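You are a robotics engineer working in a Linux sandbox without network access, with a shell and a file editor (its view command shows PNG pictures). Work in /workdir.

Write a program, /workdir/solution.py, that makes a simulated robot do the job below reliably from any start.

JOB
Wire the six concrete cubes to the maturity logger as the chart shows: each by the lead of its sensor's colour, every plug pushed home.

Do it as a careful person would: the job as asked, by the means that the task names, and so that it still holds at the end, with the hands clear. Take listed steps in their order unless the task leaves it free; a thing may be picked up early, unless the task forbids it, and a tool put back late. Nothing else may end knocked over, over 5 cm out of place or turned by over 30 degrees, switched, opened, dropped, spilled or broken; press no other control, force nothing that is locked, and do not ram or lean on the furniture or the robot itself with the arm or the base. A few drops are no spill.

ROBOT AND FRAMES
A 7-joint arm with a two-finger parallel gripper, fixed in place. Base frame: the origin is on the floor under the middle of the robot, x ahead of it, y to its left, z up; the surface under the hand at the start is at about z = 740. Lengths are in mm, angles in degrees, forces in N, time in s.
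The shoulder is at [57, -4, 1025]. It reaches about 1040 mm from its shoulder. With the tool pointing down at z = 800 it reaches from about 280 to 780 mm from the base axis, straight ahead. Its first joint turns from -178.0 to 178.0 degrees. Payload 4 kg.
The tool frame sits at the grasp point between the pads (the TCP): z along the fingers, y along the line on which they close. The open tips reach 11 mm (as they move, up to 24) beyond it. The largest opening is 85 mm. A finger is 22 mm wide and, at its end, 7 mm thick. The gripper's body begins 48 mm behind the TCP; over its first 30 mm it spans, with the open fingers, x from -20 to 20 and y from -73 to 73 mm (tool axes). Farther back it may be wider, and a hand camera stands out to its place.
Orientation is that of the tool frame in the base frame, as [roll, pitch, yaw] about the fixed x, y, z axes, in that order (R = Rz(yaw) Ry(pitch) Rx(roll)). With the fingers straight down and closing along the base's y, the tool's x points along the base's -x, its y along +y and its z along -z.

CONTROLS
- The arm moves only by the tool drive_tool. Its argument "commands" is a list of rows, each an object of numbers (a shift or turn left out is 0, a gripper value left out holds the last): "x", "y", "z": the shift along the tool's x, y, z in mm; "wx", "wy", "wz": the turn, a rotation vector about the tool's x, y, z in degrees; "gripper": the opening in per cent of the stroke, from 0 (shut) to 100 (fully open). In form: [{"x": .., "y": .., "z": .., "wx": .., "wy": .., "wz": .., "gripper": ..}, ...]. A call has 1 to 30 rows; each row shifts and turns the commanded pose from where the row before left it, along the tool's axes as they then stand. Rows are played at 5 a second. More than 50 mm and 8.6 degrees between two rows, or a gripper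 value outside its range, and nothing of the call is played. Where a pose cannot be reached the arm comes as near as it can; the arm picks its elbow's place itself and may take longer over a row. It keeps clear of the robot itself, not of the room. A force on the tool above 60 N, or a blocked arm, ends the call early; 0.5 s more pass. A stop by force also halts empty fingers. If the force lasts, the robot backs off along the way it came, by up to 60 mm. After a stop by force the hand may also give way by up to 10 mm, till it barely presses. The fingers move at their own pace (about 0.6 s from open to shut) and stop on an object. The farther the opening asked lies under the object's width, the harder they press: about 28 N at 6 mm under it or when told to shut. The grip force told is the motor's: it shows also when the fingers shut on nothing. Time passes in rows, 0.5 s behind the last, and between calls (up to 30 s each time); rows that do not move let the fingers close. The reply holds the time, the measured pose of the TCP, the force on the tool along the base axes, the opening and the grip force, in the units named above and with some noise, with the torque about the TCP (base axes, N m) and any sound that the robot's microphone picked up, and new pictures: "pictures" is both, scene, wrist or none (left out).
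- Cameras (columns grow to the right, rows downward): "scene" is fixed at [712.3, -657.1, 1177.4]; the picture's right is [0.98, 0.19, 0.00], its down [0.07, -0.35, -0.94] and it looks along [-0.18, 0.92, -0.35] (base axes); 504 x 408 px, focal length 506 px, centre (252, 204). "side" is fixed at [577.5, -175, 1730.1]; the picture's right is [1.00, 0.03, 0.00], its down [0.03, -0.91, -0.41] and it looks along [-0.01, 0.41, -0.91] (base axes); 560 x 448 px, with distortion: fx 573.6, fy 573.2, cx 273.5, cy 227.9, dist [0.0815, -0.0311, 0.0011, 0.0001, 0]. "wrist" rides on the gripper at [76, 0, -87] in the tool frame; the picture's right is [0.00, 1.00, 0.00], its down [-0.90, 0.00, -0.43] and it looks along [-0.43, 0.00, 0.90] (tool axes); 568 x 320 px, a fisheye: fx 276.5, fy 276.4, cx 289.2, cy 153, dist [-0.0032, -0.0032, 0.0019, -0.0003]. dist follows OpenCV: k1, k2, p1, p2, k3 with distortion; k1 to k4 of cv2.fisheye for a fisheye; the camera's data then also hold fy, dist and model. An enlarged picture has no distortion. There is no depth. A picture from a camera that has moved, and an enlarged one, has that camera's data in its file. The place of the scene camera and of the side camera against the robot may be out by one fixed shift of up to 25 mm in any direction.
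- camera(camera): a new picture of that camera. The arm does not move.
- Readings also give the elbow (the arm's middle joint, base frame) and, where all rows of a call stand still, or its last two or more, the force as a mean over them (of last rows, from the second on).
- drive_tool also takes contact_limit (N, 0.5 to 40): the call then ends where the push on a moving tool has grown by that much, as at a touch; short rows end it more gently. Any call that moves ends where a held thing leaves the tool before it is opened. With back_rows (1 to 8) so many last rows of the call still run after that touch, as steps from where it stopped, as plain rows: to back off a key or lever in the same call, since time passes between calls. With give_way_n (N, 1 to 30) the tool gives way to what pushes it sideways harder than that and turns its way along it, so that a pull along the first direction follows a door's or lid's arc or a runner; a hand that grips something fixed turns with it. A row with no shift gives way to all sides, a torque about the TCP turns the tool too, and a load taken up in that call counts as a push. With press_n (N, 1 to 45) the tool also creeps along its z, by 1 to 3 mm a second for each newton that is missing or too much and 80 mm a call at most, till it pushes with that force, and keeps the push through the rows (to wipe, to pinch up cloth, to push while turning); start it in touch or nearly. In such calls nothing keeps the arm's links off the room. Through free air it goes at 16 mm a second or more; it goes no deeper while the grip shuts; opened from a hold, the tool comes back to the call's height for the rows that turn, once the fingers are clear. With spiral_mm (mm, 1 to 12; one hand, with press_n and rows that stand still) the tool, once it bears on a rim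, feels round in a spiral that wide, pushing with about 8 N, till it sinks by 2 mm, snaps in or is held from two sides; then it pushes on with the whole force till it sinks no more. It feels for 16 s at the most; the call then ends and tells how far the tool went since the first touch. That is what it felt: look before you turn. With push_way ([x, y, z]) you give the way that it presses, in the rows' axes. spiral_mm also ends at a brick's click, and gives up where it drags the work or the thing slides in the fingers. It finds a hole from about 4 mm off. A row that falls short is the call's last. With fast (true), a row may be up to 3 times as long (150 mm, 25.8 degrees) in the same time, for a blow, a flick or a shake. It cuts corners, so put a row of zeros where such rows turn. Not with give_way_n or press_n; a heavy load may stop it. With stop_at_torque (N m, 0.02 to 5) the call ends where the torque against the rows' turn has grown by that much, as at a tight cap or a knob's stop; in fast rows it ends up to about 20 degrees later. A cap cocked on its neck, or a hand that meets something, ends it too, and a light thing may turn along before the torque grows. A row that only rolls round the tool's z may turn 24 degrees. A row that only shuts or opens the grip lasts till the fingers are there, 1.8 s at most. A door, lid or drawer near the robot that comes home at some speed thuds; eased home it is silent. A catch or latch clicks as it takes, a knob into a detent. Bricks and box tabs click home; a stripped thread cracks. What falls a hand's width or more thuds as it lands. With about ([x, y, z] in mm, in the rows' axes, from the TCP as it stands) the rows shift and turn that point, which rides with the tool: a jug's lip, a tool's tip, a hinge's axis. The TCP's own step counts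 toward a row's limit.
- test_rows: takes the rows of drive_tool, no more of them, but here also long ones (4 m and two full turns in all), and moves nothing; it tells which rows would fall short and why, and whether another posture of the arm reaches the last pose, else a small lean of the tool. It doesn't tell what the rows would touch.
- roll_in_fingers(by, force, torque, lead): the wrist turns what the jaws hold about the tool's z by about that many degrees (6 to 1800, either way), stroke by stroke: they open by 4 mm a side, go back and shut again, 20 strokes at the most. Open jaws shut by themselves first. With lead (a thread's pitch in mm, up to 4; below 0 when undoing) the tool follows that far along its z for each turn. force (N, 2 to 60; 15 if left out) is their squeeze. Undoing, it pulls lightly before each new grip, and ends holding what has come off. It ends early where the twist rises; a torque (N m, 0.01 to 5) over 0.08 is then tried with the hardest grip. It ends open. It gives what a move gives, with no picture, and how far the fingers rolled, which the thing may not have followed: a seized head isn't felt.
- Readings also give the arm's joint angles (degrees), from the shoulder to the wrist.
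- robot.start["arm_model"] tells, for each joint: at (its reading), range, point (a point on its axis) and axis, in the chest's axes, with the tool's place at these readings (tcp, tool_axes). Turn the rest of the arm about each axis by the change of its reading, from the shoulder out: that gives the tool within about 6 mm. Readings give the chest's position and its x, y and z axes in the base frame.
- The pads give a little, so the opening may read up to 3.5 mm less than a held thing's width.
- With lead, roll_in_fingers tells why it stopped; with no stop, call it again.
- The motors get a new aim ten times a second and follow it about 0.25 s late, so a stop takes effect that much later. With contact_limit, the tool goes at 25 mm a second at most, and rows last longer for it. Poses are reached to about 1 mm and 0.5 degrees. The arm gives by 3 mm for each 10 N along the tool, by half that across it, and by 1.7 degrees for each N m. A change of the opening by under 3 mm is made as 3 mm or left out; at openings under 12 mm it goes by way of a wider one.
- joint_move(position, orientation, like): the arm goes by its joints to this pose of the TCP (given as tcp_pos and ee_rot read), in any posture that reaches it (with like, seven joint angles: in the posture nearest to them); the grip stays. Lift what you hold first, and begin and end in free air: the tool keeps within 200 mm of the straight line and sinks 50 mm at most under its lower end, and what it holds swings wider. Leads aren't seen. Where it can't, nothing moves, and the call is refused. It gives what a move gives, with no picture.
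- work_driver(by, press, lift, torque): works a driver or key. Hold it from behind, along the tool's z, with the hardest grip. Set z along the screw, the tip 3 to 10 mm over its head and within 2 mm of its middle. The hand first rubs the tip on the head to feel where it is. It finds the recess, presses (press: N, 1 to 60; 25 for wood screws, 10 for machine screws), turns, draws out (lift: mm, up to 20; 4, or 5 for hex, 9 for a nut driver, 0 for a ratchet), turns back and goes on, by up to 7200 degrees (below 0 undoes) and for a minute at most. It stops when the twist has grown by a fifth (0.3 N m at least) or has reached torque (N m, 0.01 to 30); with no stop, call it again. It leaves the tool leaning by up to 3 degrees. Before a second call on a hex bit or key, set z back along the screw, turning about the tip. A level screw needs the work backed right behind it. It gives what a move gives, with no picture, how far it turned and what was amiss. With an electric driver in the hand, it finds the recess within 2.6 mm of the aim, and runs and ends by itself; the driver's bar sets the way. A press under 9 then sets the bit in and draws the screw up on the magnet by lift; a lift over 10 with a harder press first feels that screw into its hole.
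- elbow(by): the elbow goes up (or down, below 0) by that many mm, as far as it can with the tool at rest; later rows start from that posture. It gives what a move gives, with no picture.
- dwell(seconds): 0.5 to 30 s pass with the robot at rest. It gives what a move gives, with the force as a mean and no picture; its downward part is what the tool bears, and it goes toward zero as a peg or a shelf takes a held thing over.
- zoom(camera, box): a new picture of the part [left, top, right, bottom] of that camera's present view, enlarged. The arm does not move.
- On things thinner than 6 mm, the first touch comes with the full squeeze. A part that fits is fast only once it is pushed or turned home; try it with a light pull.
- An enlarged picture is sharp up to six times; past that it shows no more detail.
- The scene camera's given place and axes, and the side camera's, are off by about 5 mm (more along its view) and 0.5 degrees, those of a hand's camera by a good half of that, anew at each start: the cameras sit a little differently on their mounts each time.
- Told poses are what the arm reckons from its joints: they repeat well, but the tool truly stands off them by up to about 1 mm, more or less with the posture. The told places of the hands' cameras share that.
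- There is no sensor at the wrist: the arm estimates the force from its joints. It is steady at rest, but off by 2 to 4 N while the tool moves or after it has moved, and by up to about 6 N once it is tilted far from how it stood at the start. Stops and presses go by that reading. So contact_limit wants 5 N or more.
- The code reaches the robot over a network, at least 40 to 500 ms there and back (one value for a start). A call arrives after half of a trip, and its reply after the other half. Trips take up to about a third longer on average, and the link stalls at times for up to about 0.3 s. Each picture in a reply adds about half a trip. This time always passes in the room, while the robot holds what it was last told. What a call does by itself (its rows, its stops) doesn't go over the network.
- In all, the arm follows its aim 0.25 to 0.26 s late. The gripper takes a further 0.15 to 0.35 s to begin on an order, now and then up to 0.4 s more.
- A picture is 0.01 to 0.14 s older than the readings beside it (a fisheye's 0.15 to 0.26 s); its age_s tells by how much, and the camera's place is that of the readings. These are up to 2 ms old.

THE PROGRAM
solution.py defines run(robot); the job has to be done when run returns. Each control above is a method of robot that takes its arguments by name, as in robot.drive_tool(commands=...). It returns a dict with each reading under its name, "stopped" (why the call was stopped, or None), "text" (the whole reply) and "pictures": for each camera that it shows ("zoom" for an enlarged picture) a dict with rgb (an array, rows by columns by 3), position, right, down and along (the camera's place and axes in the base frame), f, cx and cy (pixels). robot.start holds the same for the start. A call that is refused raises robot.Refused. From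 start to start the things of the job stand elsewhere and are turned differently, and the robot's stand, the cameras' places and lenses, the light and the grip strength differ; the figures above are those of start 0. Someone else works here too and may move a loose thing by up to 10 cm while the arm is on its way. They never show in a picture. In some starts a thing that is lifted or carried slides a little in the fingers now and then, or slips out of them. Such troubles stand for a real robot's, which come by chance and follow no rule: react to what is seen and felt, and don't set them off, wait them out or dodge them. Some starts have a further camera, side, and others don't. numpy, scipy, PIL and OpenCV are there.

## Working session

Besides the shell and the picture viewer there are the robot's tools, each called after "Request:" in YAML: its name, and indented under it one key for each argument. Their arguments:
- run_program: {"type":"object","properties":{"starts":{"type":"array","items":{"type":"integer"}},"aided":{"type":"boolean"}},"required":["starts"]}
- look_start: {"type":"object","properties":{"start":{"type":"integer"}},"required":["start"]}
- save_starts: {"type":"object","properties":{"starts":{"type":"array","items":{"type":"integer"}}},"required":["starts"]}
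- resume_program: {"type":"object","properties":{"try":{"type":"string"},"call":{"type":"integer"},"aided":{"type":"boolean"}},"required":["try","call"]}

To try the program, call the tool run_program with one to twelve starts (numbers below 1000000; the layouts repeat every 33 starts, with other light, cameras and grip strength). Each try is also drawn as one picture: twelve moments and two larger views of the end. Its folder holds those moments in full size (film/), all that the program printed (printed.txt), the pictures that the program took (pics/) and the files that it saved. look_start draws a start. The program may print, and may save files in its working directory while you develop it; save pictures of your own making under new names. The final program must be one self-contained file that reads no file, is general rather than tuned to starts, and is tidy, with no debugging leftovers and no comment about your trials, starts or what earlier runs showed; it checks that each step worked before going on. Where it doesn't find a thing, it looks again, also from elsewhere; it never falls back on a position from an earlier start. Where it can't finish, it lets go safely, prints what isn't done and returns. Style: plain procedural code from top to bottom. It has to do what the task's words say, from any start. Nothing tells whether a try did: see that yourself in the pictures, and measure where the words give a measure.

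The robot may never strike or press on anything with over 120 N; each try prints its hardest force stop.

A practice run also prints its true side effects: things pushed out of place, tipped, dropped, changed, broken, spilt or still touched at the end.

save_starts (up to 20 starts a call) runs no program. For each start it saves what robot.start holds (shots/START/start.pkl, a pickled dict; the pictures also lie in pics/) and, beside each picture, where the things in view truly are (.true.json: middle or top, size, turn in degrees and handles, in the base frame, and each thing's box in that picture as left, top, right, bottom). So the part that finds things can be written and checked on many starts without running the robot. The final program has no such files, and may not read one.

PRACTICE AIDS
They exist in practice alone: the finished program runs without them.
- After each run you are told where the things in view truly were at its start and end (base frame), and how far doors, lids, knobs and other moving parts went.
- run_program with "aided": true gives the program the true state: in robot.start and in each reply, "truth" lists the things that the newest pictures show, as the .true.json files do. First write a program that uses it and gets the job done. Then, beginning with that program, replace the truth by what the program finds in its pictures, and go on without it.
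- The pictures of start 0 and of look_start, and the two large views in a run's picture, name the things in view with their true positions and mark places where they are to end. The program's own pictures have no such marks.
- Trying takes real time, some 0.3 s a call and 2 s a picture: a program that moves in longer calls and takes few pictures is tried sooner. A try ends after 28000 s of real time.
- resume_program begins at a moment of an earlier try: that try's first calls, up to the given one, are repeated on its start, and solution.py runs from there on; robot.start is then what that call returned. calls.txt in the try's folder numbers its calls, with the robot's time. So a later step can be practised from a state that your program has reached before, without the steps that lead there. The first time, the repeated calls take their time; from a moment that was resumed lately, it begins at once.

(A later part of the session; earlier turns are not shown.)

Request:
run_program:
  starts: [28,29,30,31,32,34,37,38,40,44,50,58]

```text
start 28: the program ran to its end; ended at 1370 s after 758 calls; force stops 0; side effects: none; picture: runs/023_start28/film.png
truly, at the start (base frame, mm): green probe lead middle [520.0, 506.0, 744.0]; green probe plug middle [572.0, 339.0, 746.0], turned -153.0 degrees; green probe plug middle [605.0, 357.0, 746.0], turned 27.0 degrees; red probe lead middle [897.0, 220.0, 742.0]; red probe plug middle [731.0, 280.0, 746.0], turned 64.0 degrees; red probe plug middle [746.0, 312.0, 746.0], turned 64.0 degrees; white probe lead middle [424.0, 533.0, 742.0]; white probe plug middle [469.0, 361.0, 746.0], turned -162.0 degrees; white probe plug middle [502.0, 376.0, 746.0], turned -162.0 degrees; blue probe lead middle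 [756.0, 41.0, 742.0]; blue probe plug middle [627.0, 162.0, 746.0], turned -139.0 degrees; blue probe plug middle [653.0, 185.0, 746.0], turned -139.0 degrees; yellow probe lead middle [483.0, 592.0, 742.0]; yellow probe plug middle [567.0, 437.0, 746.0], turned -145.0 degrees; yellow probe plug middle [597.0, 457.0, 746.0], turned 35.0 degrees; purple probe lead middle [744.0, 162.0, 742.0]
truly, at the end (base frame, mm): green probe lead middle [320.0, 403.0, 830.0]; green probe plug middle [464.0, 201.0, 804.0], turned -145.0 degrees; green probe plug middle [125.0, 513.0, 868.0], turned -140.0 degrees; red probe lead middle [338.0, 432.0, 830.0]; red probe plug middle [225.0, 433.0, 868.0], turned 83.0 degrees; red probe plug middle [394.0, 271.0, 804.0], turned 86.0 degrees; white probe lead middle [372.0, 340.0, 829.0]; white probe plug middle [487.0, 177.0, 804.0], turned -124.0 degrees; white probe plug middle [331.0, 338.0, 868.0], turned -92.0 degrees; blue probe lead middle [588.0, 137.0, 825.0]; blue probe plug middle [417.0, 247.0, 804.0], turned 92.0 degrees; blue probe plug middle [588.0, 88.0, 868.0], turned 40.0 degrees; yellow probe lead middle [670.0, 99.0, 827.0]; yellow probe plug middle [682.0, -15.0, 868.0], turned -170.0 degrees; yellow probe plug middle [511.0, 154.0, 804.0], turned -123.0 degrees; purple probe lead middle [631.0, 94.0, 858.0]
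plugged 12 t 1370.1

start 29: the program ran to its end; ended at 1338 s after 681 calls; force stops 0; side effects: none; picture: runs/023_start29/film.png
truly, at the start (base frame, mm): green probe lead middle [601.0, -96.0, 744.0]; green probe plug middle [537.0, -257.0, 746.0], turned -14.0 degrees; green probe plug middle [571.0, -265.0, 746.0], turned -14.0 degrees; red probe lead middle [494.0, -607.0, 744.0]; red probe plug middle [555.0, -442.0, 746.0], turned -26.0 degrees; red probe plug middle [587.0, -456.0, 746.0], turned -24.0 degrees; white probe lead middle [535.0, -52.0, 742.0]; white probe plug middle [439.0, -200.0, 746.0], turned 155.0 degrees; white probe plug middle [472.0, -215.0, 746.0], turned 161.0 degrees; blue probe lead middle [506.0, -541.0, 742.0]; blue probe plug middle [419.0, -387.0, 746.0], turned 24.0 degrees; blue probe plug middle [451.0, -373.0, 746.0], turned 23.0 degrees; yellow probe lead middle [541.0, 14.0, 744.0]; yellow probe plug middle [574.0, -158.0, 746.0], turned 11.0 degrees; yellow probe plug middle [609.0, -151.0, 746.0], turned 9.0 degrees; purple probe lead middle [488.0, -464.0, 745.0]
truly, at the end (base frame, mm): green probe lead middle [392.0, -72.0, 842.0]; green probe plug middle [331.0, 174.0, 868.0], turned 134.0 degrees; green probe plug middle [320.0, -286.0, 804.0], turned 166.0 degrees; red probe lead middle [416.0, -56.0, 815.0]; red probe plug middle [342.0, 48.0, 868.0], turned 56.0 degrees; red probe plug middle [320.0, -187.0, 804.0], turned 48.0 degrees; white probe lead middle [339.0, -117.0, 825.0]; white probe plug middle [320.0, -319.0, 804.0], turned 174.0 degrees; white probe plug middle [313.0, -90.0, 869.0], turned -116.0 degrees; blue probe lead middle [390.0, -313.0, 839.0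]; blue probe plug middle [320.0, -221.0, 804.0], turned -7.0 degrees; blue probe plug middle [337.0, -466.0, 868.0], turned -49.0 degrees; yellow probe lead middle [403.0, -475.0, 829.0]; yellow probe plug middle [307.0, -588.0, 868.0], turned -174.0 degrees; yellow probe plug middle [320.0, -353.0, 804.0], turned 171.0 degrees; purple probe lead middle [364.0, -501.0, 814.0]
plugged 12 t 1337.2

start 30: the program ran to its end; ended at 1454 s after 700 calls; force stops 0; side effects: none; picture: runs/023_start30/film.png
truly, at the start (base frame, mm): green probe lead middle [455.0, 387.0, 744.0]; green probe plug middle [566.0, 267.0, 746.0], turned -151.0 degrees; green probe plug middle [601.0, 277.0, 746.0], turned -131.0 degrees; red probe lead middle [809.0, 124.0, 743.0]; red probe plug middle [671.0, 238.0, 746.0], turned -152.0 degrees; red probe plug middle [701.0, 254.0, 746.0], turned 29.0 degrees; white probe lead middle [420.0, 368.0, 744.0]; white probe plug middle [504.0, 216.0, 746.0], turned 35.0 degrees; white probe plug middle [536.0, 232.0, 746.0], turned 35.0 degrees; blue probe lead middle [758.0, 65.0, 743.0]; blue probe plug middle [602.0, 142.0, 746.0], turned -132.0 degrees; blue probe plug middle [618.0, 174.0, 746.0], turned -123.0 degrees; yellow probe lead middle [480.0, 479.0, 742.0]; yellow probe plug middle [606.0, 354.0, 746.0], turned 51.0 degrees; yellow probe plug middle [628.0, 382.0, 746.0], turned 51.0 degrees; purple probe lead middle [814.0, 24.0, 743.0]
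truly, at the end (base frame, mm): green probe lead middle [387.0, 269.0, 843.0]; green probe plug middle [535.0, 59.0, 804.0], turned -123.0 degrees; green probe plug middle [191.0, 371.0, 868.0], turned -141.0 degrees; red probe lead middle [424.0, 304.0, 831.0]; red probe plug middle [321.0, 305.0, 868.0], turned 31.0 degrees; red probe plug middle [465.0, 129.0, 804.0], turned 77.0 degrees; white probe lead middle [476.0, 211.0, 819.0]; white probe plug middle [558.0, 36.0, 804.0], turned -110.0 degrees; white probe plug middle [403.0, 209.0, 868.0], turned -169.0 degrees; blue probe lead middle [650.0, 57.0, 806.0]; blue probe plug middle [488.0, 106.0, 804.0], turned 67.0 degrees; blue probe plug middle [677.0, -48.0, 868.0], turned 42.0 degrees; yellow probe lead middle [711.0, -27.0, 838.0]; yellow probe plug middle [756.0, -141.0, 868.0], turned 1.0 degrees; yellow probe plug middle [582.0, 12.0, 804.0], turned -116.0 degrees; purple probe lead middle [710.0, -56.0, 856.0]
plugged 12 t 1452.9

start 31: the program ran to its end; ended at 2499 s after 1346 calls; force stops 0; side effects: none; picture: runs/023_start31/film.png
truly, at the start (base frame, mm): green probe lead middle [452.0, 427.0, 742.0]; green probe plug middle [553.0, 282.0, 746.0], turned -139.0 degrees; green probe plug middle [580.0, 306.0, 746.0], turned 41.0 degrees; red probe lead middle [850.0, 90.0, 742.0]; red probe plug middle [717.0, 207.0, 746.0], turned 43.0 degrees; red probe plug middle [743.0, 231.0, 746.0], turned 43.0 degrees; white probe lead middle [376.0, 369.0, 742.0]; white probe plug middle [490.0, 232.0, 746.0], turned -120.0 degrees; white probe plug middle [508.0, 263.0, 746.0], turned 60.0 degrees; blue probe lead middle [786.0, -57.0, 742.0]; blue probe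 plug middle [637.0, 37.0, 746.0], turned -128.0 degrees; blue probe plug middle [659.0, 65.0, 746.0], turned -128.0 degrees; yellow probe lead middle [540.0, 405.0, 742.0]; yellow probe plug middle [648.0, 262.0, 746.0], turned 55.0 degrees; yellow probe plug middle [668.0, 291.0, 746.0], turned 55.0 degrees; purple probe lead middle [730.0, 95.0, 742.0]
truly, at the end (base frame, mm): green probe lead middle [359.0, 307.0, 845.0]; green probe plug middle [499.0, 95.0, 804.0], turned -144.0 degrees; green probe plug middle [180.0, 419.0, 868.0], turned -94.0 degrees; red probe lead middle [417.0, 330.0, 813.0]; red probe plug middle [296.0, 361.0, 868.0], turned 171.0 degrees; red probe plug middle [430.0, 165.0, 804.0], turned 44.0 degrees; white probe lead middle [441.0, 142.0, 868.0]; white probe plug middle [523.0, 71.0, 804.0], turned -157.0 degrees; white probe plug middle [357.0, 249.0, 869.0], turned 130.0 degrees; blue probe lead middle [617.0, 67.0, 808.0]; blue probe plug middle [453.0, 141.0, 804.0], turned 83.0 degrees; blue probe plug middle [599.0, -45.0, 868.0], turned 84.0 degrees; yellow probe lead middle [711.0, -6.0, 828.0]; yellow probe plug middle [706.0, -122.0, 868.0], turned -130.0 degrees; yellow probe plug middle [546.0, 48.0, 804.0], turned -132.0 degrees; purple probe lead middle [683.0, -26.0, 828.0]
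plugged 12 t 2499.0

start 32: the program ran to its end; ended at 1558 s after 841 calls; force stops 0; side effects: none; picture: runs/023_start32/film.png
truly, at the start (base frame, mm): green probe lead middle [642.0, 424.0, 743.0]; green probe plug middle [691.0, 259.0, 746.0], turned -161.0 degrees; green probe plug middle [726.0, 271.0, 746.0], turned 19.0 degrees; red probe lead middle [812.0, 167.0, 742.0]; red probe plug middle [636.0, 184.0, 746.0], turned -104.0 degrees; red probe plug middle [644.0, 218.0, 746.0], turned 76.0 degrees; white probe lead middle [429.0, 408.0, 742.0]; white probe plug middle [543.0, 273.0, 746.0], turned -134.0 degrees; white probe plug middle [568.0, 299.0, 746.0], turned 46.0 degrees; blue probe lead middle [812.0, -2.0, 742.0]; blue probe plug middle [686.0, 123.0, 746.0], turned -141.0 degrees; blue probe plug middle [713.0, 145.0, 746.0], turned -141.0 degrees; yellow probe lead middle [509.0, 469.0, 742.0]; yellow probe plug middle [650.0, 362.0, 746.0], turned 59.0 degrees; yellow probe plug middle [668.0, 392.0, 746.0], turned 58.0 degrees; purple probe lead middle [867.0, 74.0, 743.0]
truly, at the end (base frame, mm): green probe lead middle [448.0, 317.0, 835.0]; green probe plug middle [570.0, 94.0, 804.0], turned -157.0 degrees; green probe plug middle [260.0, 436.0, 868.0], turned -139.0 degrees; red probe lead middle [459.0, 336.0, 837.0]; red probe plug middle [500.0, 164.0, 804.0], turned 74.0 degrees; red probe plug middle [363.0, 353.0, 868.0], turned -9.0 degrees; white probe lead middle [514.0, 239.0, 823.0]; white probe plug middle [594.0, 71.0, 804.0], turned -136.0 degrees; white probe plug middle [413.0, 217.0, 868.0], turned -164.0 degrees; blue probe lead middle [706.0, 69.0, 814.0]; blue probe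 plug middle [524.0, 141.0, 804.0], turned 61.0 degrees; blue probe plug middle [714.0, -14.0, 868.0], turned 91.0 degrees; yellow probe lead middle [762.0, 40.0, 819.0]; yellow probe plug middle [790.0, -108.0, 868.0], turned 177.0 degrees; yellow probe plug middle [617.0, 48.0, 804.0], turned -146.0 degrees; purple probe lead middle [754.0, -1.0, 837.0]
plugged 12 t 1557.6

start 34: the program ran to its end; ended at 2095 s after 990 calls; force stops 0; side effects: none; picture: runs/023_start34/film.png
truly, at the start (base frame, mm): green probe lead middle [536.0, 525.0, 742.0]; green probe plug middle [642.0, 388.0, 746.0], turned 40.0 degrees; green probe plug middle [672.0, 408.0, 746.0], turned 46.0 degrees; red probe lead middle [741.0, 288.0, 742.0]; red probe plug middle [573.0, 340.0, 746.0], turned 40.0 degrees; red probe plug middle [600.0, 363.0, 746.0], turned 40.0 degrees; white probe lead middle [464.0, 573.0, 745.0]; white probe plug middle [488.0, 392.0, 746.0], turned 15.0 degrees; white probe plug middle [519.0, 411.0, 746.0], turned 12.0 degrees; blue probe lead middle [803.0, 129.0, 743.0]; blue probe plug middle [636.0, 203.0, 746.0], turned 62.0 degrees; blue probe plug middle [666.0, 228.0, 747.0], turned -111.0 degrees; yellow probe lead middle [512.0, 655.0, 743.0]; yellow probe plug middle [602.0, 508.0, 746.0], turned 23.0 degrees; yellow probe plug middle [633.0, 522.0, 746.0], turned 40.0 degrees; purple probe lead middle [725.0, 142.0, 742.0]
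truly, at the end (base frame, mm): green probe lead middle [369.0, 393.0, 886.0]; green probe plug middle [178.0, 566.0, 868.0], turned 85.0 degrees; green probe plug middle [499.0, 236.0, 804.0], turned -150.0 degrees; red probe lead middle [352.0, 446.0, 828.0]; red probe plug middle [429.0, 306.0, 804.0], turned 76.0 degrees; red probe plug middle [274.0, 479.0, 868.0], turned -139.0 degrees; white probe lead middle [444.0, 329.0, 872.0]; white probe plug middle [523.0, 213.0, 804.0], turned -109.0 degrees; white probe plug middle [355.0, 376.0, 868.0], turned 9.0 degrees; blue probe lead middle [601.0, 235.0, 806.0]; blue probe plug middle [453.0, 283.0, 804.0], turned -109.0 degrees; blue probe plug middle [596.0, 106.0, 868.0], turned -97.0 degrees; yellow probe lead middle [556.0, 197.0, 890.0]; yellow probe plug middle [693.0, 9.0, 868.0], turned 89.0 degrees; yellow probe plug middle [546.0, 189.0, 804.0], turned -122.0 degrees; purple probe lead middle [691.0, 133.0, 826.0]
plugged 12 t 2094.4

start 37: the program ran to its end; ended at 2037 s after 975 calls; force stops 0; side effects: none; picture: runs/023_start37/film.png
truly, at the start (base frame, mm): green probe lead middle [520.0, -24.0, 743.0]; green probe plug middle [492.0, -212.0, 746.0], turned -3.0 degrees; green probe plug middle [525.0, -183.0, 746.0], turned -6.0 degrees; red probe lead middle [604.0, -563.0, 742.0]; red probe plug middle [583.0, -386.0, 746.0], turned -20.0 degrees; red probe plug middle [616.0, -398.0, 746.0], turned -20.0 degrees; white probe lead middle [559.0, -104.0, 744.0]; white probe plug middle [533.0, -262.0, 746.0], turned -3.0 degrees; white probe plug middle [567.0, -294.0, 746.0], turned -1.0 degrees; blue probe lead middle [449.0, -571.0, 742.0]; blue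 probe plug middle [461.0, -395.0, 746.0], turned 170.0 degrees; blue probe plug middle [495.0, -400.0, 746.0], turned 170.0 degrees; yellow probe lead middle [587.0, -49.0, 745.0]; yellow probe plug middle [620.0, -216.0, 746.0], turned -156.0 degrees; yellow probe plug middle [663.0, -214.0, 746.0], turned -155.0 degrees; purple probe lead middle [521.0, -681.0, 742.0]
truly, at the end (base frame, mm): green probe lead middle [411.0, -178.0, 860.0]; green probe plug middle [370.0, -386.0, 804.0], turned -160.0 degrees; green probe plug middle [394.0, 70.0, 868.0], turned -95.0 degrees; red probe lead middle [458.0, -177.0, 834.0]; red probe plug middle [404.0, -58.0, 868.0], turned -40.0 degrees; red probe plug middle [370.0, -288.0, 804.0], turned -15.0 degrees; white probe lead middle [413.0, -279.0, 838.0]; white probe plug middle [430.0, -321.0, 762.0], turned -148.0 degrees; white probe plug middle [370.0, -420.0, 804.0], turned -58.0 degrees; blue probe lead middle [456.0, -471.0, 812.0]; blue probe plug middle [370.0, -321.0, 804.0], turned 20.0 degrees; blue probe plug middle [382.0, -553.0, 868.0], turned -4.0 degrees; yellow probe lead middle [395.0, -459.0, 866.0]; yellow probe plug middle [354.0, -683.0, 868.0], turned 116.0 degrees; yellow probe plug middle [370.0, -453.0, 804.0], turned -162.0 degrees; purple probe lead middle [400.0, -604.0, 835.0]
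Not done: the white lead is not home in its sensor.
plugged 11 t 2036.8

start 38: the program ran to its end; ended at 2226 s after 1180 calls; force stops 0; side effects: none; picture: runs/023_start38/film.png
truly, at the start (base frame, mm): green probe lead middle [497.0, -102.0, 743.0]; green probe plug middle [485.0, -280.0, 746.0], turned -178.0 degrees; green probe plug middle [521.0, -274.0, 746.0], turned -176.0 degrees; red probe lead middle [520.0, -561.0, 743.0]; red probe plug middle [480.0, -388.0, 746.0], turned -172.0 degrees; red probe plug middle [514.0, -385.0, 746.0], turned -177.0 degrees; white probe lead middle [433.0, -110.0, 742.0]; white probe plug middle [398.0, -283.0, 746.0], turned 174.0 degrees; white probe plug middle [433.0, -287.0, 746.0], turned -5.0 degrees; blue probe lead middle [430.0, -604.0, 742.0]; blue probe plug middle [398.0, -429.0, 746.0], turned 177.0 degrees; blue probe plug middle [433.0, -431.0, 746.0], turned 177.0 degrees; yellow probe lead middle [541.0, -8.0, 743.0]; yellow probe plug middle [547.0, -183.0, 746.0], turned 13.0 degrees; yellow probe plug middle [584.0, -180.0, 746.0], turned 9.0 degrees; purple probe lead middle [549.0, -637.0, 743.0]
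truly, at the end (base frame, mm): green probe lead middle [377.0, -146.0, 816.0]; green probe plug middle [327.0, 74.0, 868.0], turned -128.0 degrees; green probe plug middle [320.0, -386.0, 804.0], turned 148.0 degrees; red probe lead middle [390.0, -231.0, 812.0]; red probe plug middle [320.0, -288.0, 804.0], turned -17.0 degrees; red probe plug middle [337.0, -52.0, 868.0], turned -94.0 degrees; white probe lead middle [361.0, -226.0, 820.0]; white probe plug middle [320.0, -420.0, 804.0], turned 164.0 degrees; white probe plug middle [331.0, -184.0, 868.0], turned -91.0 degrees; blue probe lead middle [325.0, -493.0, 845.0]; blue probe plug middle [358.0, -547.0, 868.0], turned -141.0 degrees; blue probe plug middle [320.0, -321.0, 804.0], turned 113.0 degrees; yellow probe lead middle [418.0, -539.0, 817.0]; yellow probe plug middle [320.0, -453.0, 804.0], turned 161.0 degrees; yellow probe plug middle [339.0, -681.0, 868.0], turned -109.0 degrees; purple probe lead middle [349.0, -556.0, 857.0]
plugged 12 t 2225.8

start 40: the program ran to its end; ended at 1677 s after 926 calls; force stops 0; side effects: none; picture: runs/023_start40/film.png
truly, at the start (base frame, mm): green probe lead middle [487.0, -33.0, 742.0]; green probe plug middle [459.0, -209.0, 746.0], turned -169.0 degrees; green probe plug middle [494.0, -202.0, 746.0], turned 11.0 degrees; red probe lead middle [567.0, -442.0, 744.0]; red probe plug middle [580.0, -260.0, 746.0], turned -2.0 degrees; red probe plug middle [611.0, -280.0, 746.0], turned 0.0 degrees; white probe lead middle [437.0, 102.0, 742.0]; white probe plug middle [403.0, -73.0, 746.0], turned 178.0 degrees; white probe plug middle [442.0, -74.0, 746.0], turned -1.0 degrees; blue probe lead middle [427.0, -456.0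, 742.0]; blue probe plug middle [424.0, -279.0, 746.0], turned 175.0 degrees; blue probe plug middle [459.0, -282.0, 746.0], turned 175.0 degrees; yellow probe lead middle [584.0, 32.0, 742.0]; yellow probe plug middle [556.0, -143.0, 746.0], turned -3.0 degrees; yellow probe plug middle [591.0, -145.0, 746.0], turned -4.0 degrees; purple probe lead middle [562.0, -448.0, 743.0]
truly, at the end (base frame, mm): green probe lead middle [380.0, -2.0, 846.0]; green probe plug middle [320.0, -236.0, 804.0], turned -168.0 degrees; green probe plug middle [316.0, 219.0, 868.0], turned -179.0 degrees; red probe lead middle [338.0, -123.0, 856.0]; red probe plug middle [377.0, 93.0, 868.0], turned 66.0 degrees; red probe plug middle [320.0, -138.0, 804.0], turned -148.0 degrees; white probe lead middle [370.0, -90.0, 833.0]; white probe plug middle [320.0, -269.0, 804.0], turned 162.0 degrees; white probe plug middle [333.0, -48.0, 868.0], turned 121.0 degrees; blue probe lead middle [412.0, -337.0, 816.0]; blue probe plug middle [320.0, -171.0, 804.0], turned 52.0 degrees; blue probe plug middle [360.0, -393.0, 868.0], turned -7.0 degrees; yellow probe lead middle [416.0, -428.0, 820.0]; yellow probe plug middle [328.0, -513.0, 868.0], turned 140.0 degrees; yellow probe plug middle [320.0, -303.0, 804.0], turned -176.0 degrees; purple probe lead middle [374.0, -448.0, 842.0]
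plugged 12 t 1676.8

start 44: the program ran to its end; ended at 1576 s after 838 calls; force stops 0; side effects: none; picture: runs/023_start44/film.png
truly, at the start (base frame, mm): green probe lead middle [517.0, 374.0, 744.0]; green probe plug middle [646.0, 282.0, 746.0], turned -148.0 degrees; green probe plug middle [676.0, 301.0, 746.0], turned 32.0 degrees; red probe lead middle [887.0, 49.0, 743.0]; red probe plug middle [772.0, 173.0, 746.0], turned -140.0 degrees; red probe plug middle [793.0, 208.0, 746.0], turned -145.0 degrees; white probe lead middle [512.0, 355.0, 742.0]; white probe plug middle [582.0, 193.0, 746.0], turned -151.0 degrees; white probe plug middle [612.0, 210.0, 746.0], turned 29.0 degrees; blue probe lead middle [746.0, 4.0, 742.0]; blue probe plug middle [603.0, 112.0, 746.0], turned -146.0 degrees; blue probe plug middle [632.0, 131.0, 746.0], turned -146.0 degrees; yellow probe lead middle [543.0, 517.0, 742.0]; yellow probe plug middle [597.0, 349.0, 746.0], turned 24.0 degrees; yellow probe plug middle [630.0, 363.0, 746.0], turned 24.0 degrees; purple probe lead middle [853.0, -2.0, 743.0]
truly, at the end (base frame, mm): green probe lead middle [330.0, 305.0, 848.0]; green probe plug middle [183.0, 427.0, 872.0], turned -150.0 degrees; green probe plug middle [500.0, 95.0, 804.0], turned -127.0 degrees; red probe lead middle [456.0, 212.0, 884.0]; red probe plug middle [266.0, 324.0, 868.0], turned 122.0 degrees; red probe plug middle [429.0, 165.0, 804.0], turned 43.0 degrees; white probe lead middle [486.0, 233.0, 816.0]; white probe plug middle [523.0, 71.0, 804.0], turned -156.0 degrees; white probe plug middle [370.0, 235.0, 868.0], turned -119.0 degrees; blue probe lead middle [614.0, 106.0, 808.0]; blue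 probe plug middle [453.0, 141.0, 804.0], turned 79.0 degrees; blue probe plug middle [643.0, 2.0, 868.0], turned 54.0 degrees; yellow probe lead middle [605.0, 74.0, 881.0]; yellow probe plug middle [720.0, -104.0, 868.0], turned -83.0 degrees; yellow probe plug middle [546.0, 48.0, 804.0], turned -108.0 degrees; purple probe lead middle [675.0, 10.0, 871.0]
plugged 12 t 1575.5

start 50: the program ran to its end; ended at 1749 s after 927 calls; force stops 0; side effects: none; picture: runs/023_start50/film.png
truly, at the start (base frame, mm): green probe lead middle [468.0, 618.0, 743.0]; green probe plug middle [517.0, 445.0, 746.0], turned -158.0 degrees; green probe plug middle [548.0, 463.0, 746.0], turned -156.0 degrees; red probe lead middle [878.0, 230.0, 742.0]; red probe plug middle [742.0, 334.0, 746.0], turned 60.0 degrees; red probe plug middle [760.0, 364.0, 746.0], turned 60.0 degrees; white probe lead middle [504.0, 437.0, 742.0]; white probe plug middle [627.0, 327.0, 746.0], turned -147.0 degrees; white probe plug middle [657.0, 347.0, 746.0], turned 33.0 degrees; blue probe lead middle [838.0, 47.0, 742.0]; blue probe plug middle [701.0, 162.0, 746.0], turned -153.0 degrees; blue probe plug middle [732.0, 178.0, 746.0], turned 29.0 degrees; yellow probe lead middle [515.0, 645.0, 743.0]; yellow probe plug middle [595.0, 489.0, 746.0], turned 29.0 degrees; yellow probe plug middle [627.0, 506.0, 746.0], turned 34.0 degrees; purple probe lead middle [808.0, 164.0, 742.0]
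truly, at the end (base frame, mm): green probe lead middle [401.0, 410.0, 828.0]; green probe plug middle [535.0, 201.0, 804.0], turned -156.0 degrees; green probe plug middle [208.0, 523.0, 868.0], turned -139.0 degrees; red probe lead middle [435.0, 413.0, 814.0]; red probe plug middle [288.0, 427.0, 868.0], turned 131.0 degrees; red probe plug middle [465.0, 271.0, 804.0], turned 25.0 degrees; white probe lead middle [481.0, 343.0, 812.0]; white probe plug middle [558.0, 177.0, 804.0], turned -135.0 degrees; white probe plug middle [399.0, 343.0, 868.0], turned -172.0 degrees; blue probe lead middle [586.0, 210.0, 811.0]; blue probe plug middle [488.0, 247.0, 804.0], turned 33.0 degrees; blue probe plug middle [652.0, 90.0, 868.0], turned -141.0 degrees; yellow probe lead middle [597.0, 134.0, 859.0]; yellow probe plug middle [719.0, -26.0, 868.0], turned -151.0 degrees; yellow probe plug middle [582.0, 154.0, 804.0], turned -118.0 degrees; purple probe lead middle [704.0, 85.0, 842.0]
plugged 12 t 1748.7

start 58: the program ran to its end; ended at 1459 s after 778 calls; force stops 0; side effects: none; picture: runs/023_start58/film.png
truly, at the start (base frame, mm): green probe lead middle [501.0, 420.0, 743.0]; green probe plug middle [622.0, 291.0, 746.0], turned -131.0 degrees; green probe plug middle [645.0, 320.0, 746.0], turned 49.0 degrees; red probe lead middle [889.0, 173.0, 742.0]; red probe plug middle [740.0, 269.0, 746.0], turned 51.0 degrees; red probe plug middle [762.0, 297.0, 746.0], turned 51.0 degrees; white probe lead middle [497.0, 510.0, 743.0]; white probe plug middle [543.0, 339.0, 746.0], turned -154.0 degrees; white probe plug middle [576.0, 352.0, 746.0], turned -34.0 degrees; blue probe lead middle [786.0, 36.0, 742.0]; blue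 probe plug middle [649.0, 152.0, 746.0], turned -148.0 degrees; blue probe plug middle [679.0, 170.0, 746.0], turned 36.0 degrees; yellow probe lead middle [416.0, 567.0, 743.0]; yellow probe plug middle [559.0, 462.0, 746.0], turned 52.0 degrees; yellow probe plug middle [574.0, 492.0, 746.0], turned -125.0 degrees; purple probe lead middle [760.0, 144.0, 742.0]
truly, at the end (base frame, mm): green probe lead middle [380.0, 380.0, 841.0]; green probe plug middle [500.0, 165.0, 804.0], turned -159.0 degrees; green probe plug middle [190.0, 507.0, 868.0], turned -140.0 degrees; red probe lead middle [411.0, 392.0, 830.0]; red probe plug middle [274.0, 408.0, 868.0], turned 78.0 degrees; red probe plug middle [429.0, 235.0, 804.0], turned 88.0 degrees; white probe lead middle [505.0, 251.0, 853.0]; white probe plug middle [523.0, 142.0, 804.0], turned -151.0 degrees; white probe plug middle [379.0, 321.0, 868.0], turned -141.0 degrees; blue probe lead middle [612.0, 178.0, 807.0]; blue probe plug middle [453.0, 212.0, 804.0], turned 82.0 degrees; blue probe plug middle [629.0, 60.0, 868.0], turned 42.0 degrees; yellow probe lead middle [637.0, 118.0, 866.0]; yellow probe plug middle [707.0, -59.0, 868.0], turned -171.0 degrees; yellow probe plug middle [546.0, 119.0, 804.0], turned -108.0 degrees; purple probe lead middle [683.0, 83.0, 831.0]
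plugged 12 t 1458.8
```

```bash
cd /workdir; python3 dev/sm.py 23 | cut -c1-330
```

```text
START 28
 L18 #13 bL: c fs T HP b...*
 L37 #19 bS: c fl fs T HP b....*
 L65 #26 pL: c fs T HP b....*
 L86 #32 pS: c fs T(w5.6) c fs T HP b.....*
 L118 #40 wL: c T HP b....*
 L135 #46 wS: c T HP b....*
 L152 #52 gL: c T HP b.....*
 L170 #58 gS: c T HP b....*
 L187 #64 yL: c T HP b....*
 L204 #70 yS: c T HP b....*
 L221 #76 rL: c fs T(7.8,0,0.59) T(3.8,-2,0.88) HP b....*
 L244 #83 rS: c T HP b...*  [t 1370]
START 29
 L18 #13 pL: c T HP b....*
 L34 #19 pS: c fs T HP b......*
 L57 #25 wL: c T HP b...*
 L73 #31 wS: c T HP b...*
 L89 #37 rL: c fs T HP b....*
 L110 #43 rS: c T HP b...*
 L126 #49 bL: c fs T HP b...*
 L146 #55 bS: c T HP b.....*
 L164 #61 yL: c T HP b...*
 L180 #67 yS: c fs T HP b.....*
 L202 #73 gL: c T HP b...*
 L218 #79 gS: c fs T HP b...*  [t 1337]
START 30
 L18 #13 wL: c T HP b...*
 L36 #20 wS: c T HP b....*
 L53 #26 bL: c fs T HP b....*
 L74 #32 bS: c fs T HP b....*
 L95 #38 gL: c T(t2.5)s T HP b....*
 L116 #44 gS: c T HP b....*
 L133 #50 pL: c T HP b....*
 L150 #56 pS: c T HP b.....*
 L168 #62 rL: c T HP b....*
 L185 #68 rS: c fs T(4.6,-3,0.88) T HP b....*
 L208 #75 yL: c T HP b....*
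 L225 #81 yS: c T HP b.....* <moved w61> <DOUBT yellow sensor> <moved y44>  [t 1453]
START 31
 L18 #13 bL: c fs T HP b...*
 L37 #19 bS: c fs T(7.4,-2,0.85) T(7.8,0,0.46) T(9.6,-4,0.35)s T(11.0,-5,0.48) T HP b....*
 L69 #29 wL: c fs T(t3.4)s T(t3.5)l f(w0.0)(t14.7) c fl T(10.0,-3,0.99) T(7.8,5,1.25) T(7.0,-2,1.30)s T(6.8,-1,1.11) T HP b...*
 L128 #45 wS: c ~ c c c c c fs T(9.2,11,0.60) T(8.4,12,0.61) T(7.6,-2,0.40)s T(8.6,12,0.41) T(w1.6) c f(t3.5)l Ts T(9.8,-13,0.79) T(-3.4,1,0.58)s T(-5.2,-7,1.07) HP b....*
 L279 #104 pL: c T H(m0.68)P b....*
 L296 #110 pS: c T HP b.....*
 L314 #116 gL: c d(t4.3)l T HP b....*
 L338 #123 gS: c fl T HP b....*
 L362 #130 yL: c T HP b...*
 L378 #136 yS: c fs T HP b....*
 L399 #142 rL: c fs T HP b....*
 L420 #148 rS: c T HP b....* <DOUBT white logger> <OPEN white logger>
 L446 #158 wL: c T HP b...* <DOUBT white logger> <OPEN white logger>
 L471 #168 wL: c f(t3.2)s T(3.8,-5,0.97) HP b....* <moved w70>  [t 2499]
START 32
 L18 #13 bL: c fs T HP b....*
 L38 #19 bS: c fs T(10.6,-1,0.44) T(6.8,-2,0.84) T(6.4,-2,0.85)s T(6.6,-1,0.74) T HP b.....*
 L71 #29 wL: c T HP b....*
 L88 #35 wS: c T H(3.2,11,0.90)pP b....*
 L106 #42 pL: c fl T HpP b....*
 L131 #50 pS: c f(t4.3)l T HP b.....*
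 L156 #57 rL: c fs T HP b....*
 L177 #63 rS: c fs T HP b....*
 L198 #69 gL: c d(t2.7)l T HP b....*
 L222 #76 gS: c T HP b....*
 L239 #82 yL: c dl T HP b....*
 L263 #89 yS: c T(6.8,-1,0.85) T(6.8,-1,0.75) T(7.0,0,0.51)s T(10.0,0,0.49) T HP b.....*  [t 1558]
START 34
 L18 #13 bL: c fl T HP b...*
 L40 #20 bS: c f(t3.6)l T(-1.0,-8,0.93) HP b....*
 L64 #27 wL: c T HP b...*
 L80 #33 wS: c T HpP b....*
 L98 #40 pL: c ~ ~ fl T HpP b....*
 L132 #51 pS: c f(t2.8)s T HP b.....*
 L154 #57 rL: c T(t3.0)s T HP b....*
 L175 #63 rS: c fs T(-14.4,-18,0.88) T(-14.0,-19,0.86) T(0.4,-17,0.89)s T(-12.0,-18,0.87) T(-21.4,-18,0.94) T(-11.8,-18,0.84)l T(0.2,-16,0.89)s T(-0.6,-17,0.85)s T(-8.0,-22,0.82) T(-11.4,-14,0.79) T(-2.0,-10,0.84) HP b....*
 L231 #80 gL: c ~ dl fl fl T(-0.6,-11,0.84)s T(-0.6,-9,0.83) HP b....*
 L277 #91 gS: c T HP b.....*
 L295 #97 yL: c T HpP b....*
 L313 #104 yS: c f <FORCE [0,-18,4] [-121,152,800]> <STOPPED None>L! c T HpP b.....*  [t 2094]
START 37
 L18 #13 bL: c fs T HP b...*
 L37 #19 bS: c fs T(w6.2) c T HP b....*
 L64 #27 gL: c fs T(t3.9)s T(t3.7)l T HP b.....*
 L97 #34 gS: c T HP b...*
 L114 #41 wL: c fs T HP b...*
 L135 #48 wS: c n0
 L158 #68 pL: c f(t4.3)l T HP b....*
 L182 #75 pS: c f(t3.7)s T(w6.2) c T HP b.....*
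 L210 #83 rL: c fs T HP b....*
 L231 #89 rS: c T HP b....*
 L248 #95 yL: c T HP b....*
 L265 #101 yS: c T HP b......* <DOUBT yellow sensor>
 L292 #111 wS: <moved w32> <DOUBT yellow sensor>
 L314 #128 wS: <DOUBT yellow sensor>  [t 2037]
START 38
 L18 #13 bL: c f(w0.0) c n0 dl n0 c f <STOPPED the held thing left the tool; the commanded pose is >L! c fl fs T(-16.6,-3,1.02) T(-16.0,0,0.94) T(-14.8,0,0.96)s T(-16.6,-1,0.97) T(-16.8,-1,0.89) T(-19.2,-3,0.95)l fs Tl
 L93 #32 bS: c fs T HpP b....*
 L115 #39 wL: c fs T HP b....*
 L139 #46 wS: c T HP b....*
 L156 #52 rL: c fs T HP b...*
 L176 #58 rS: c fs T(4.0,-2,0.89) HP b....*
 L197 #64 gL: c T HpP b...*
 L214 #71 gS: c ~ fl T(-2.6,-15,0.78)s T(-1.6,-15,0.82)l T HP b..*
 L249 #81 pL: c g0 c ~ ~ dl n0 c fs T HP b....*
 L289 #93 pS: c fs T HppP b.....*
 L313 #101 yL: c ~ ~ d(t3.7)l T HpP b....*
 L341 #110 yS: c T HppP b.....*
 L367 #121 bL: c0 c0 c0 c0 c0 c n0 dl n0 c T HP b....*  [t 2226]
START 40
 L18 #13 wL: c fs T(5.6,-1,1.20) T HP b....*
 L43 #21 wS: c fs T HP b..*
 L62 #27 bL: c fs T(-0.2,-7,0.81) H(m0.79)P b....*
 L83 #33 bS: c T HpP b...*
 L103 #41 gL: c T HP b....*
 L120 #47 gS: c fs T(-7.8,-3,0.65) T(-5.6,0,0.66) T HP b..*
 L143 #55 rL: c T H(m0.57)Ps T(1.2,-16,0.77)s T(-0.4,-11,0.78)l T H(m0.77)P b...*
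 L180 #67 rS: c T HP b...*
 L196 #73 pL: c ~ ~ c fl fl fl fl fs T(9.4,-3,0.56) T HP b....*
 L270 #92 pS: c T HpP b.....*
 L289 #99 yL: c T HP b....*
 L306 #105 yS: c T HP b....* <moved w16>  [t 1677]
START 44
 L18 #13 bL: c fs T HP b....*
 L38 #19 bS: c fs T(5.2,-1,0.62) T(-1.8,0,0.56) <FORCE [2,-13,-2] [-183,134,835]> <STOPPED None>L! c T HP b....*
 L73 #29 pL: c fs T HP b....*
 L94 #35 pS: c fs T HP b....*
 L115 #41 yL: c T HP b....*
 L132 #47 yS: c fs T(-5.8,-2,0.89) T(-6.2,-2,0.91) T(-5.8,-2,0.99)s T(-8.2,-6,0.99) T(-7.2,-8,0.95) T(-5.8,-10,0.97)l T(-1.6,-7,0.98) HP b.......!.0 b.....*
 L186 #61 gL: c T HP b...*
 L202 #67 gS: c T HP b.............0 b.......*
 L237 #74 wL: c T(t3.8)s T HP b....*
 L258 #80 wS: c T HP b....*
 L275 #86 rL: c fs T HP b...*
 L295 #92 rS: c T HP b....* <moved w35>  [t 1576]
START 50
 L18 #13 bL: c fs T HP b...*
 L37 #19 bS: c fs T(w5.5) c T HP b.....*
 L65 #27 pL: c fs T HP b....*
 L86 #33 pS: c fs T HP b.....*
 L108 #39 wL: c T HP b....*
 L125 #45 wS: c T HP b....*
 L142 #51 gL: c ~ fl T HP b....*
 L166 #58 gS: c fs T(w6.5) c T HP b....*
 L193 #66 rL: c fs T(9.4,-2,0.68) T H(m0.80)P b....*
 L216 #73 rS: c T(6.8,-2,0.71) T HP b....*
 L235 #80 yL: c fs T HP b....*
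 L256 #86 yS: c f(t3.2)l fs T(w0.0) c fl n0 c fs T(-18.0,-14,0.99) T(-12.8,-12,0.94) T(-12.0,-11,0.90)s T(w0.0) c T(-5.8,-8,0.95) T(-4.2,-9,0.93) HP b....*  [t 1749]
START 58
 L18 #13 bL: c fs T HP b..*
 L36 #19 bS: c f(t3.7)s T(4.0,-2,0.74) HpP b....*
 L58 #26 pL: c fs T(w6.7)(t2.5) c fl T HP b....*
 L92 #35 pS: c T HP b.....*
 L110 #41 wL: c f(t2.3)l T HP b.....*
 L135 #48 wS: c f(t3.2)s T HP b...*
 L155 #54 gL: c T HP b...*
 L171 #60 gS: c T HP b....*
 L188 #66 rL: c fs T(5.8,-2,0.81) T HP b....*
 L211 #73 rS: c T HP b....*
 L228 #79 yL: c T HP b.....*
 L246 #85 yS: c T HP b.....*  [t 1459]
```

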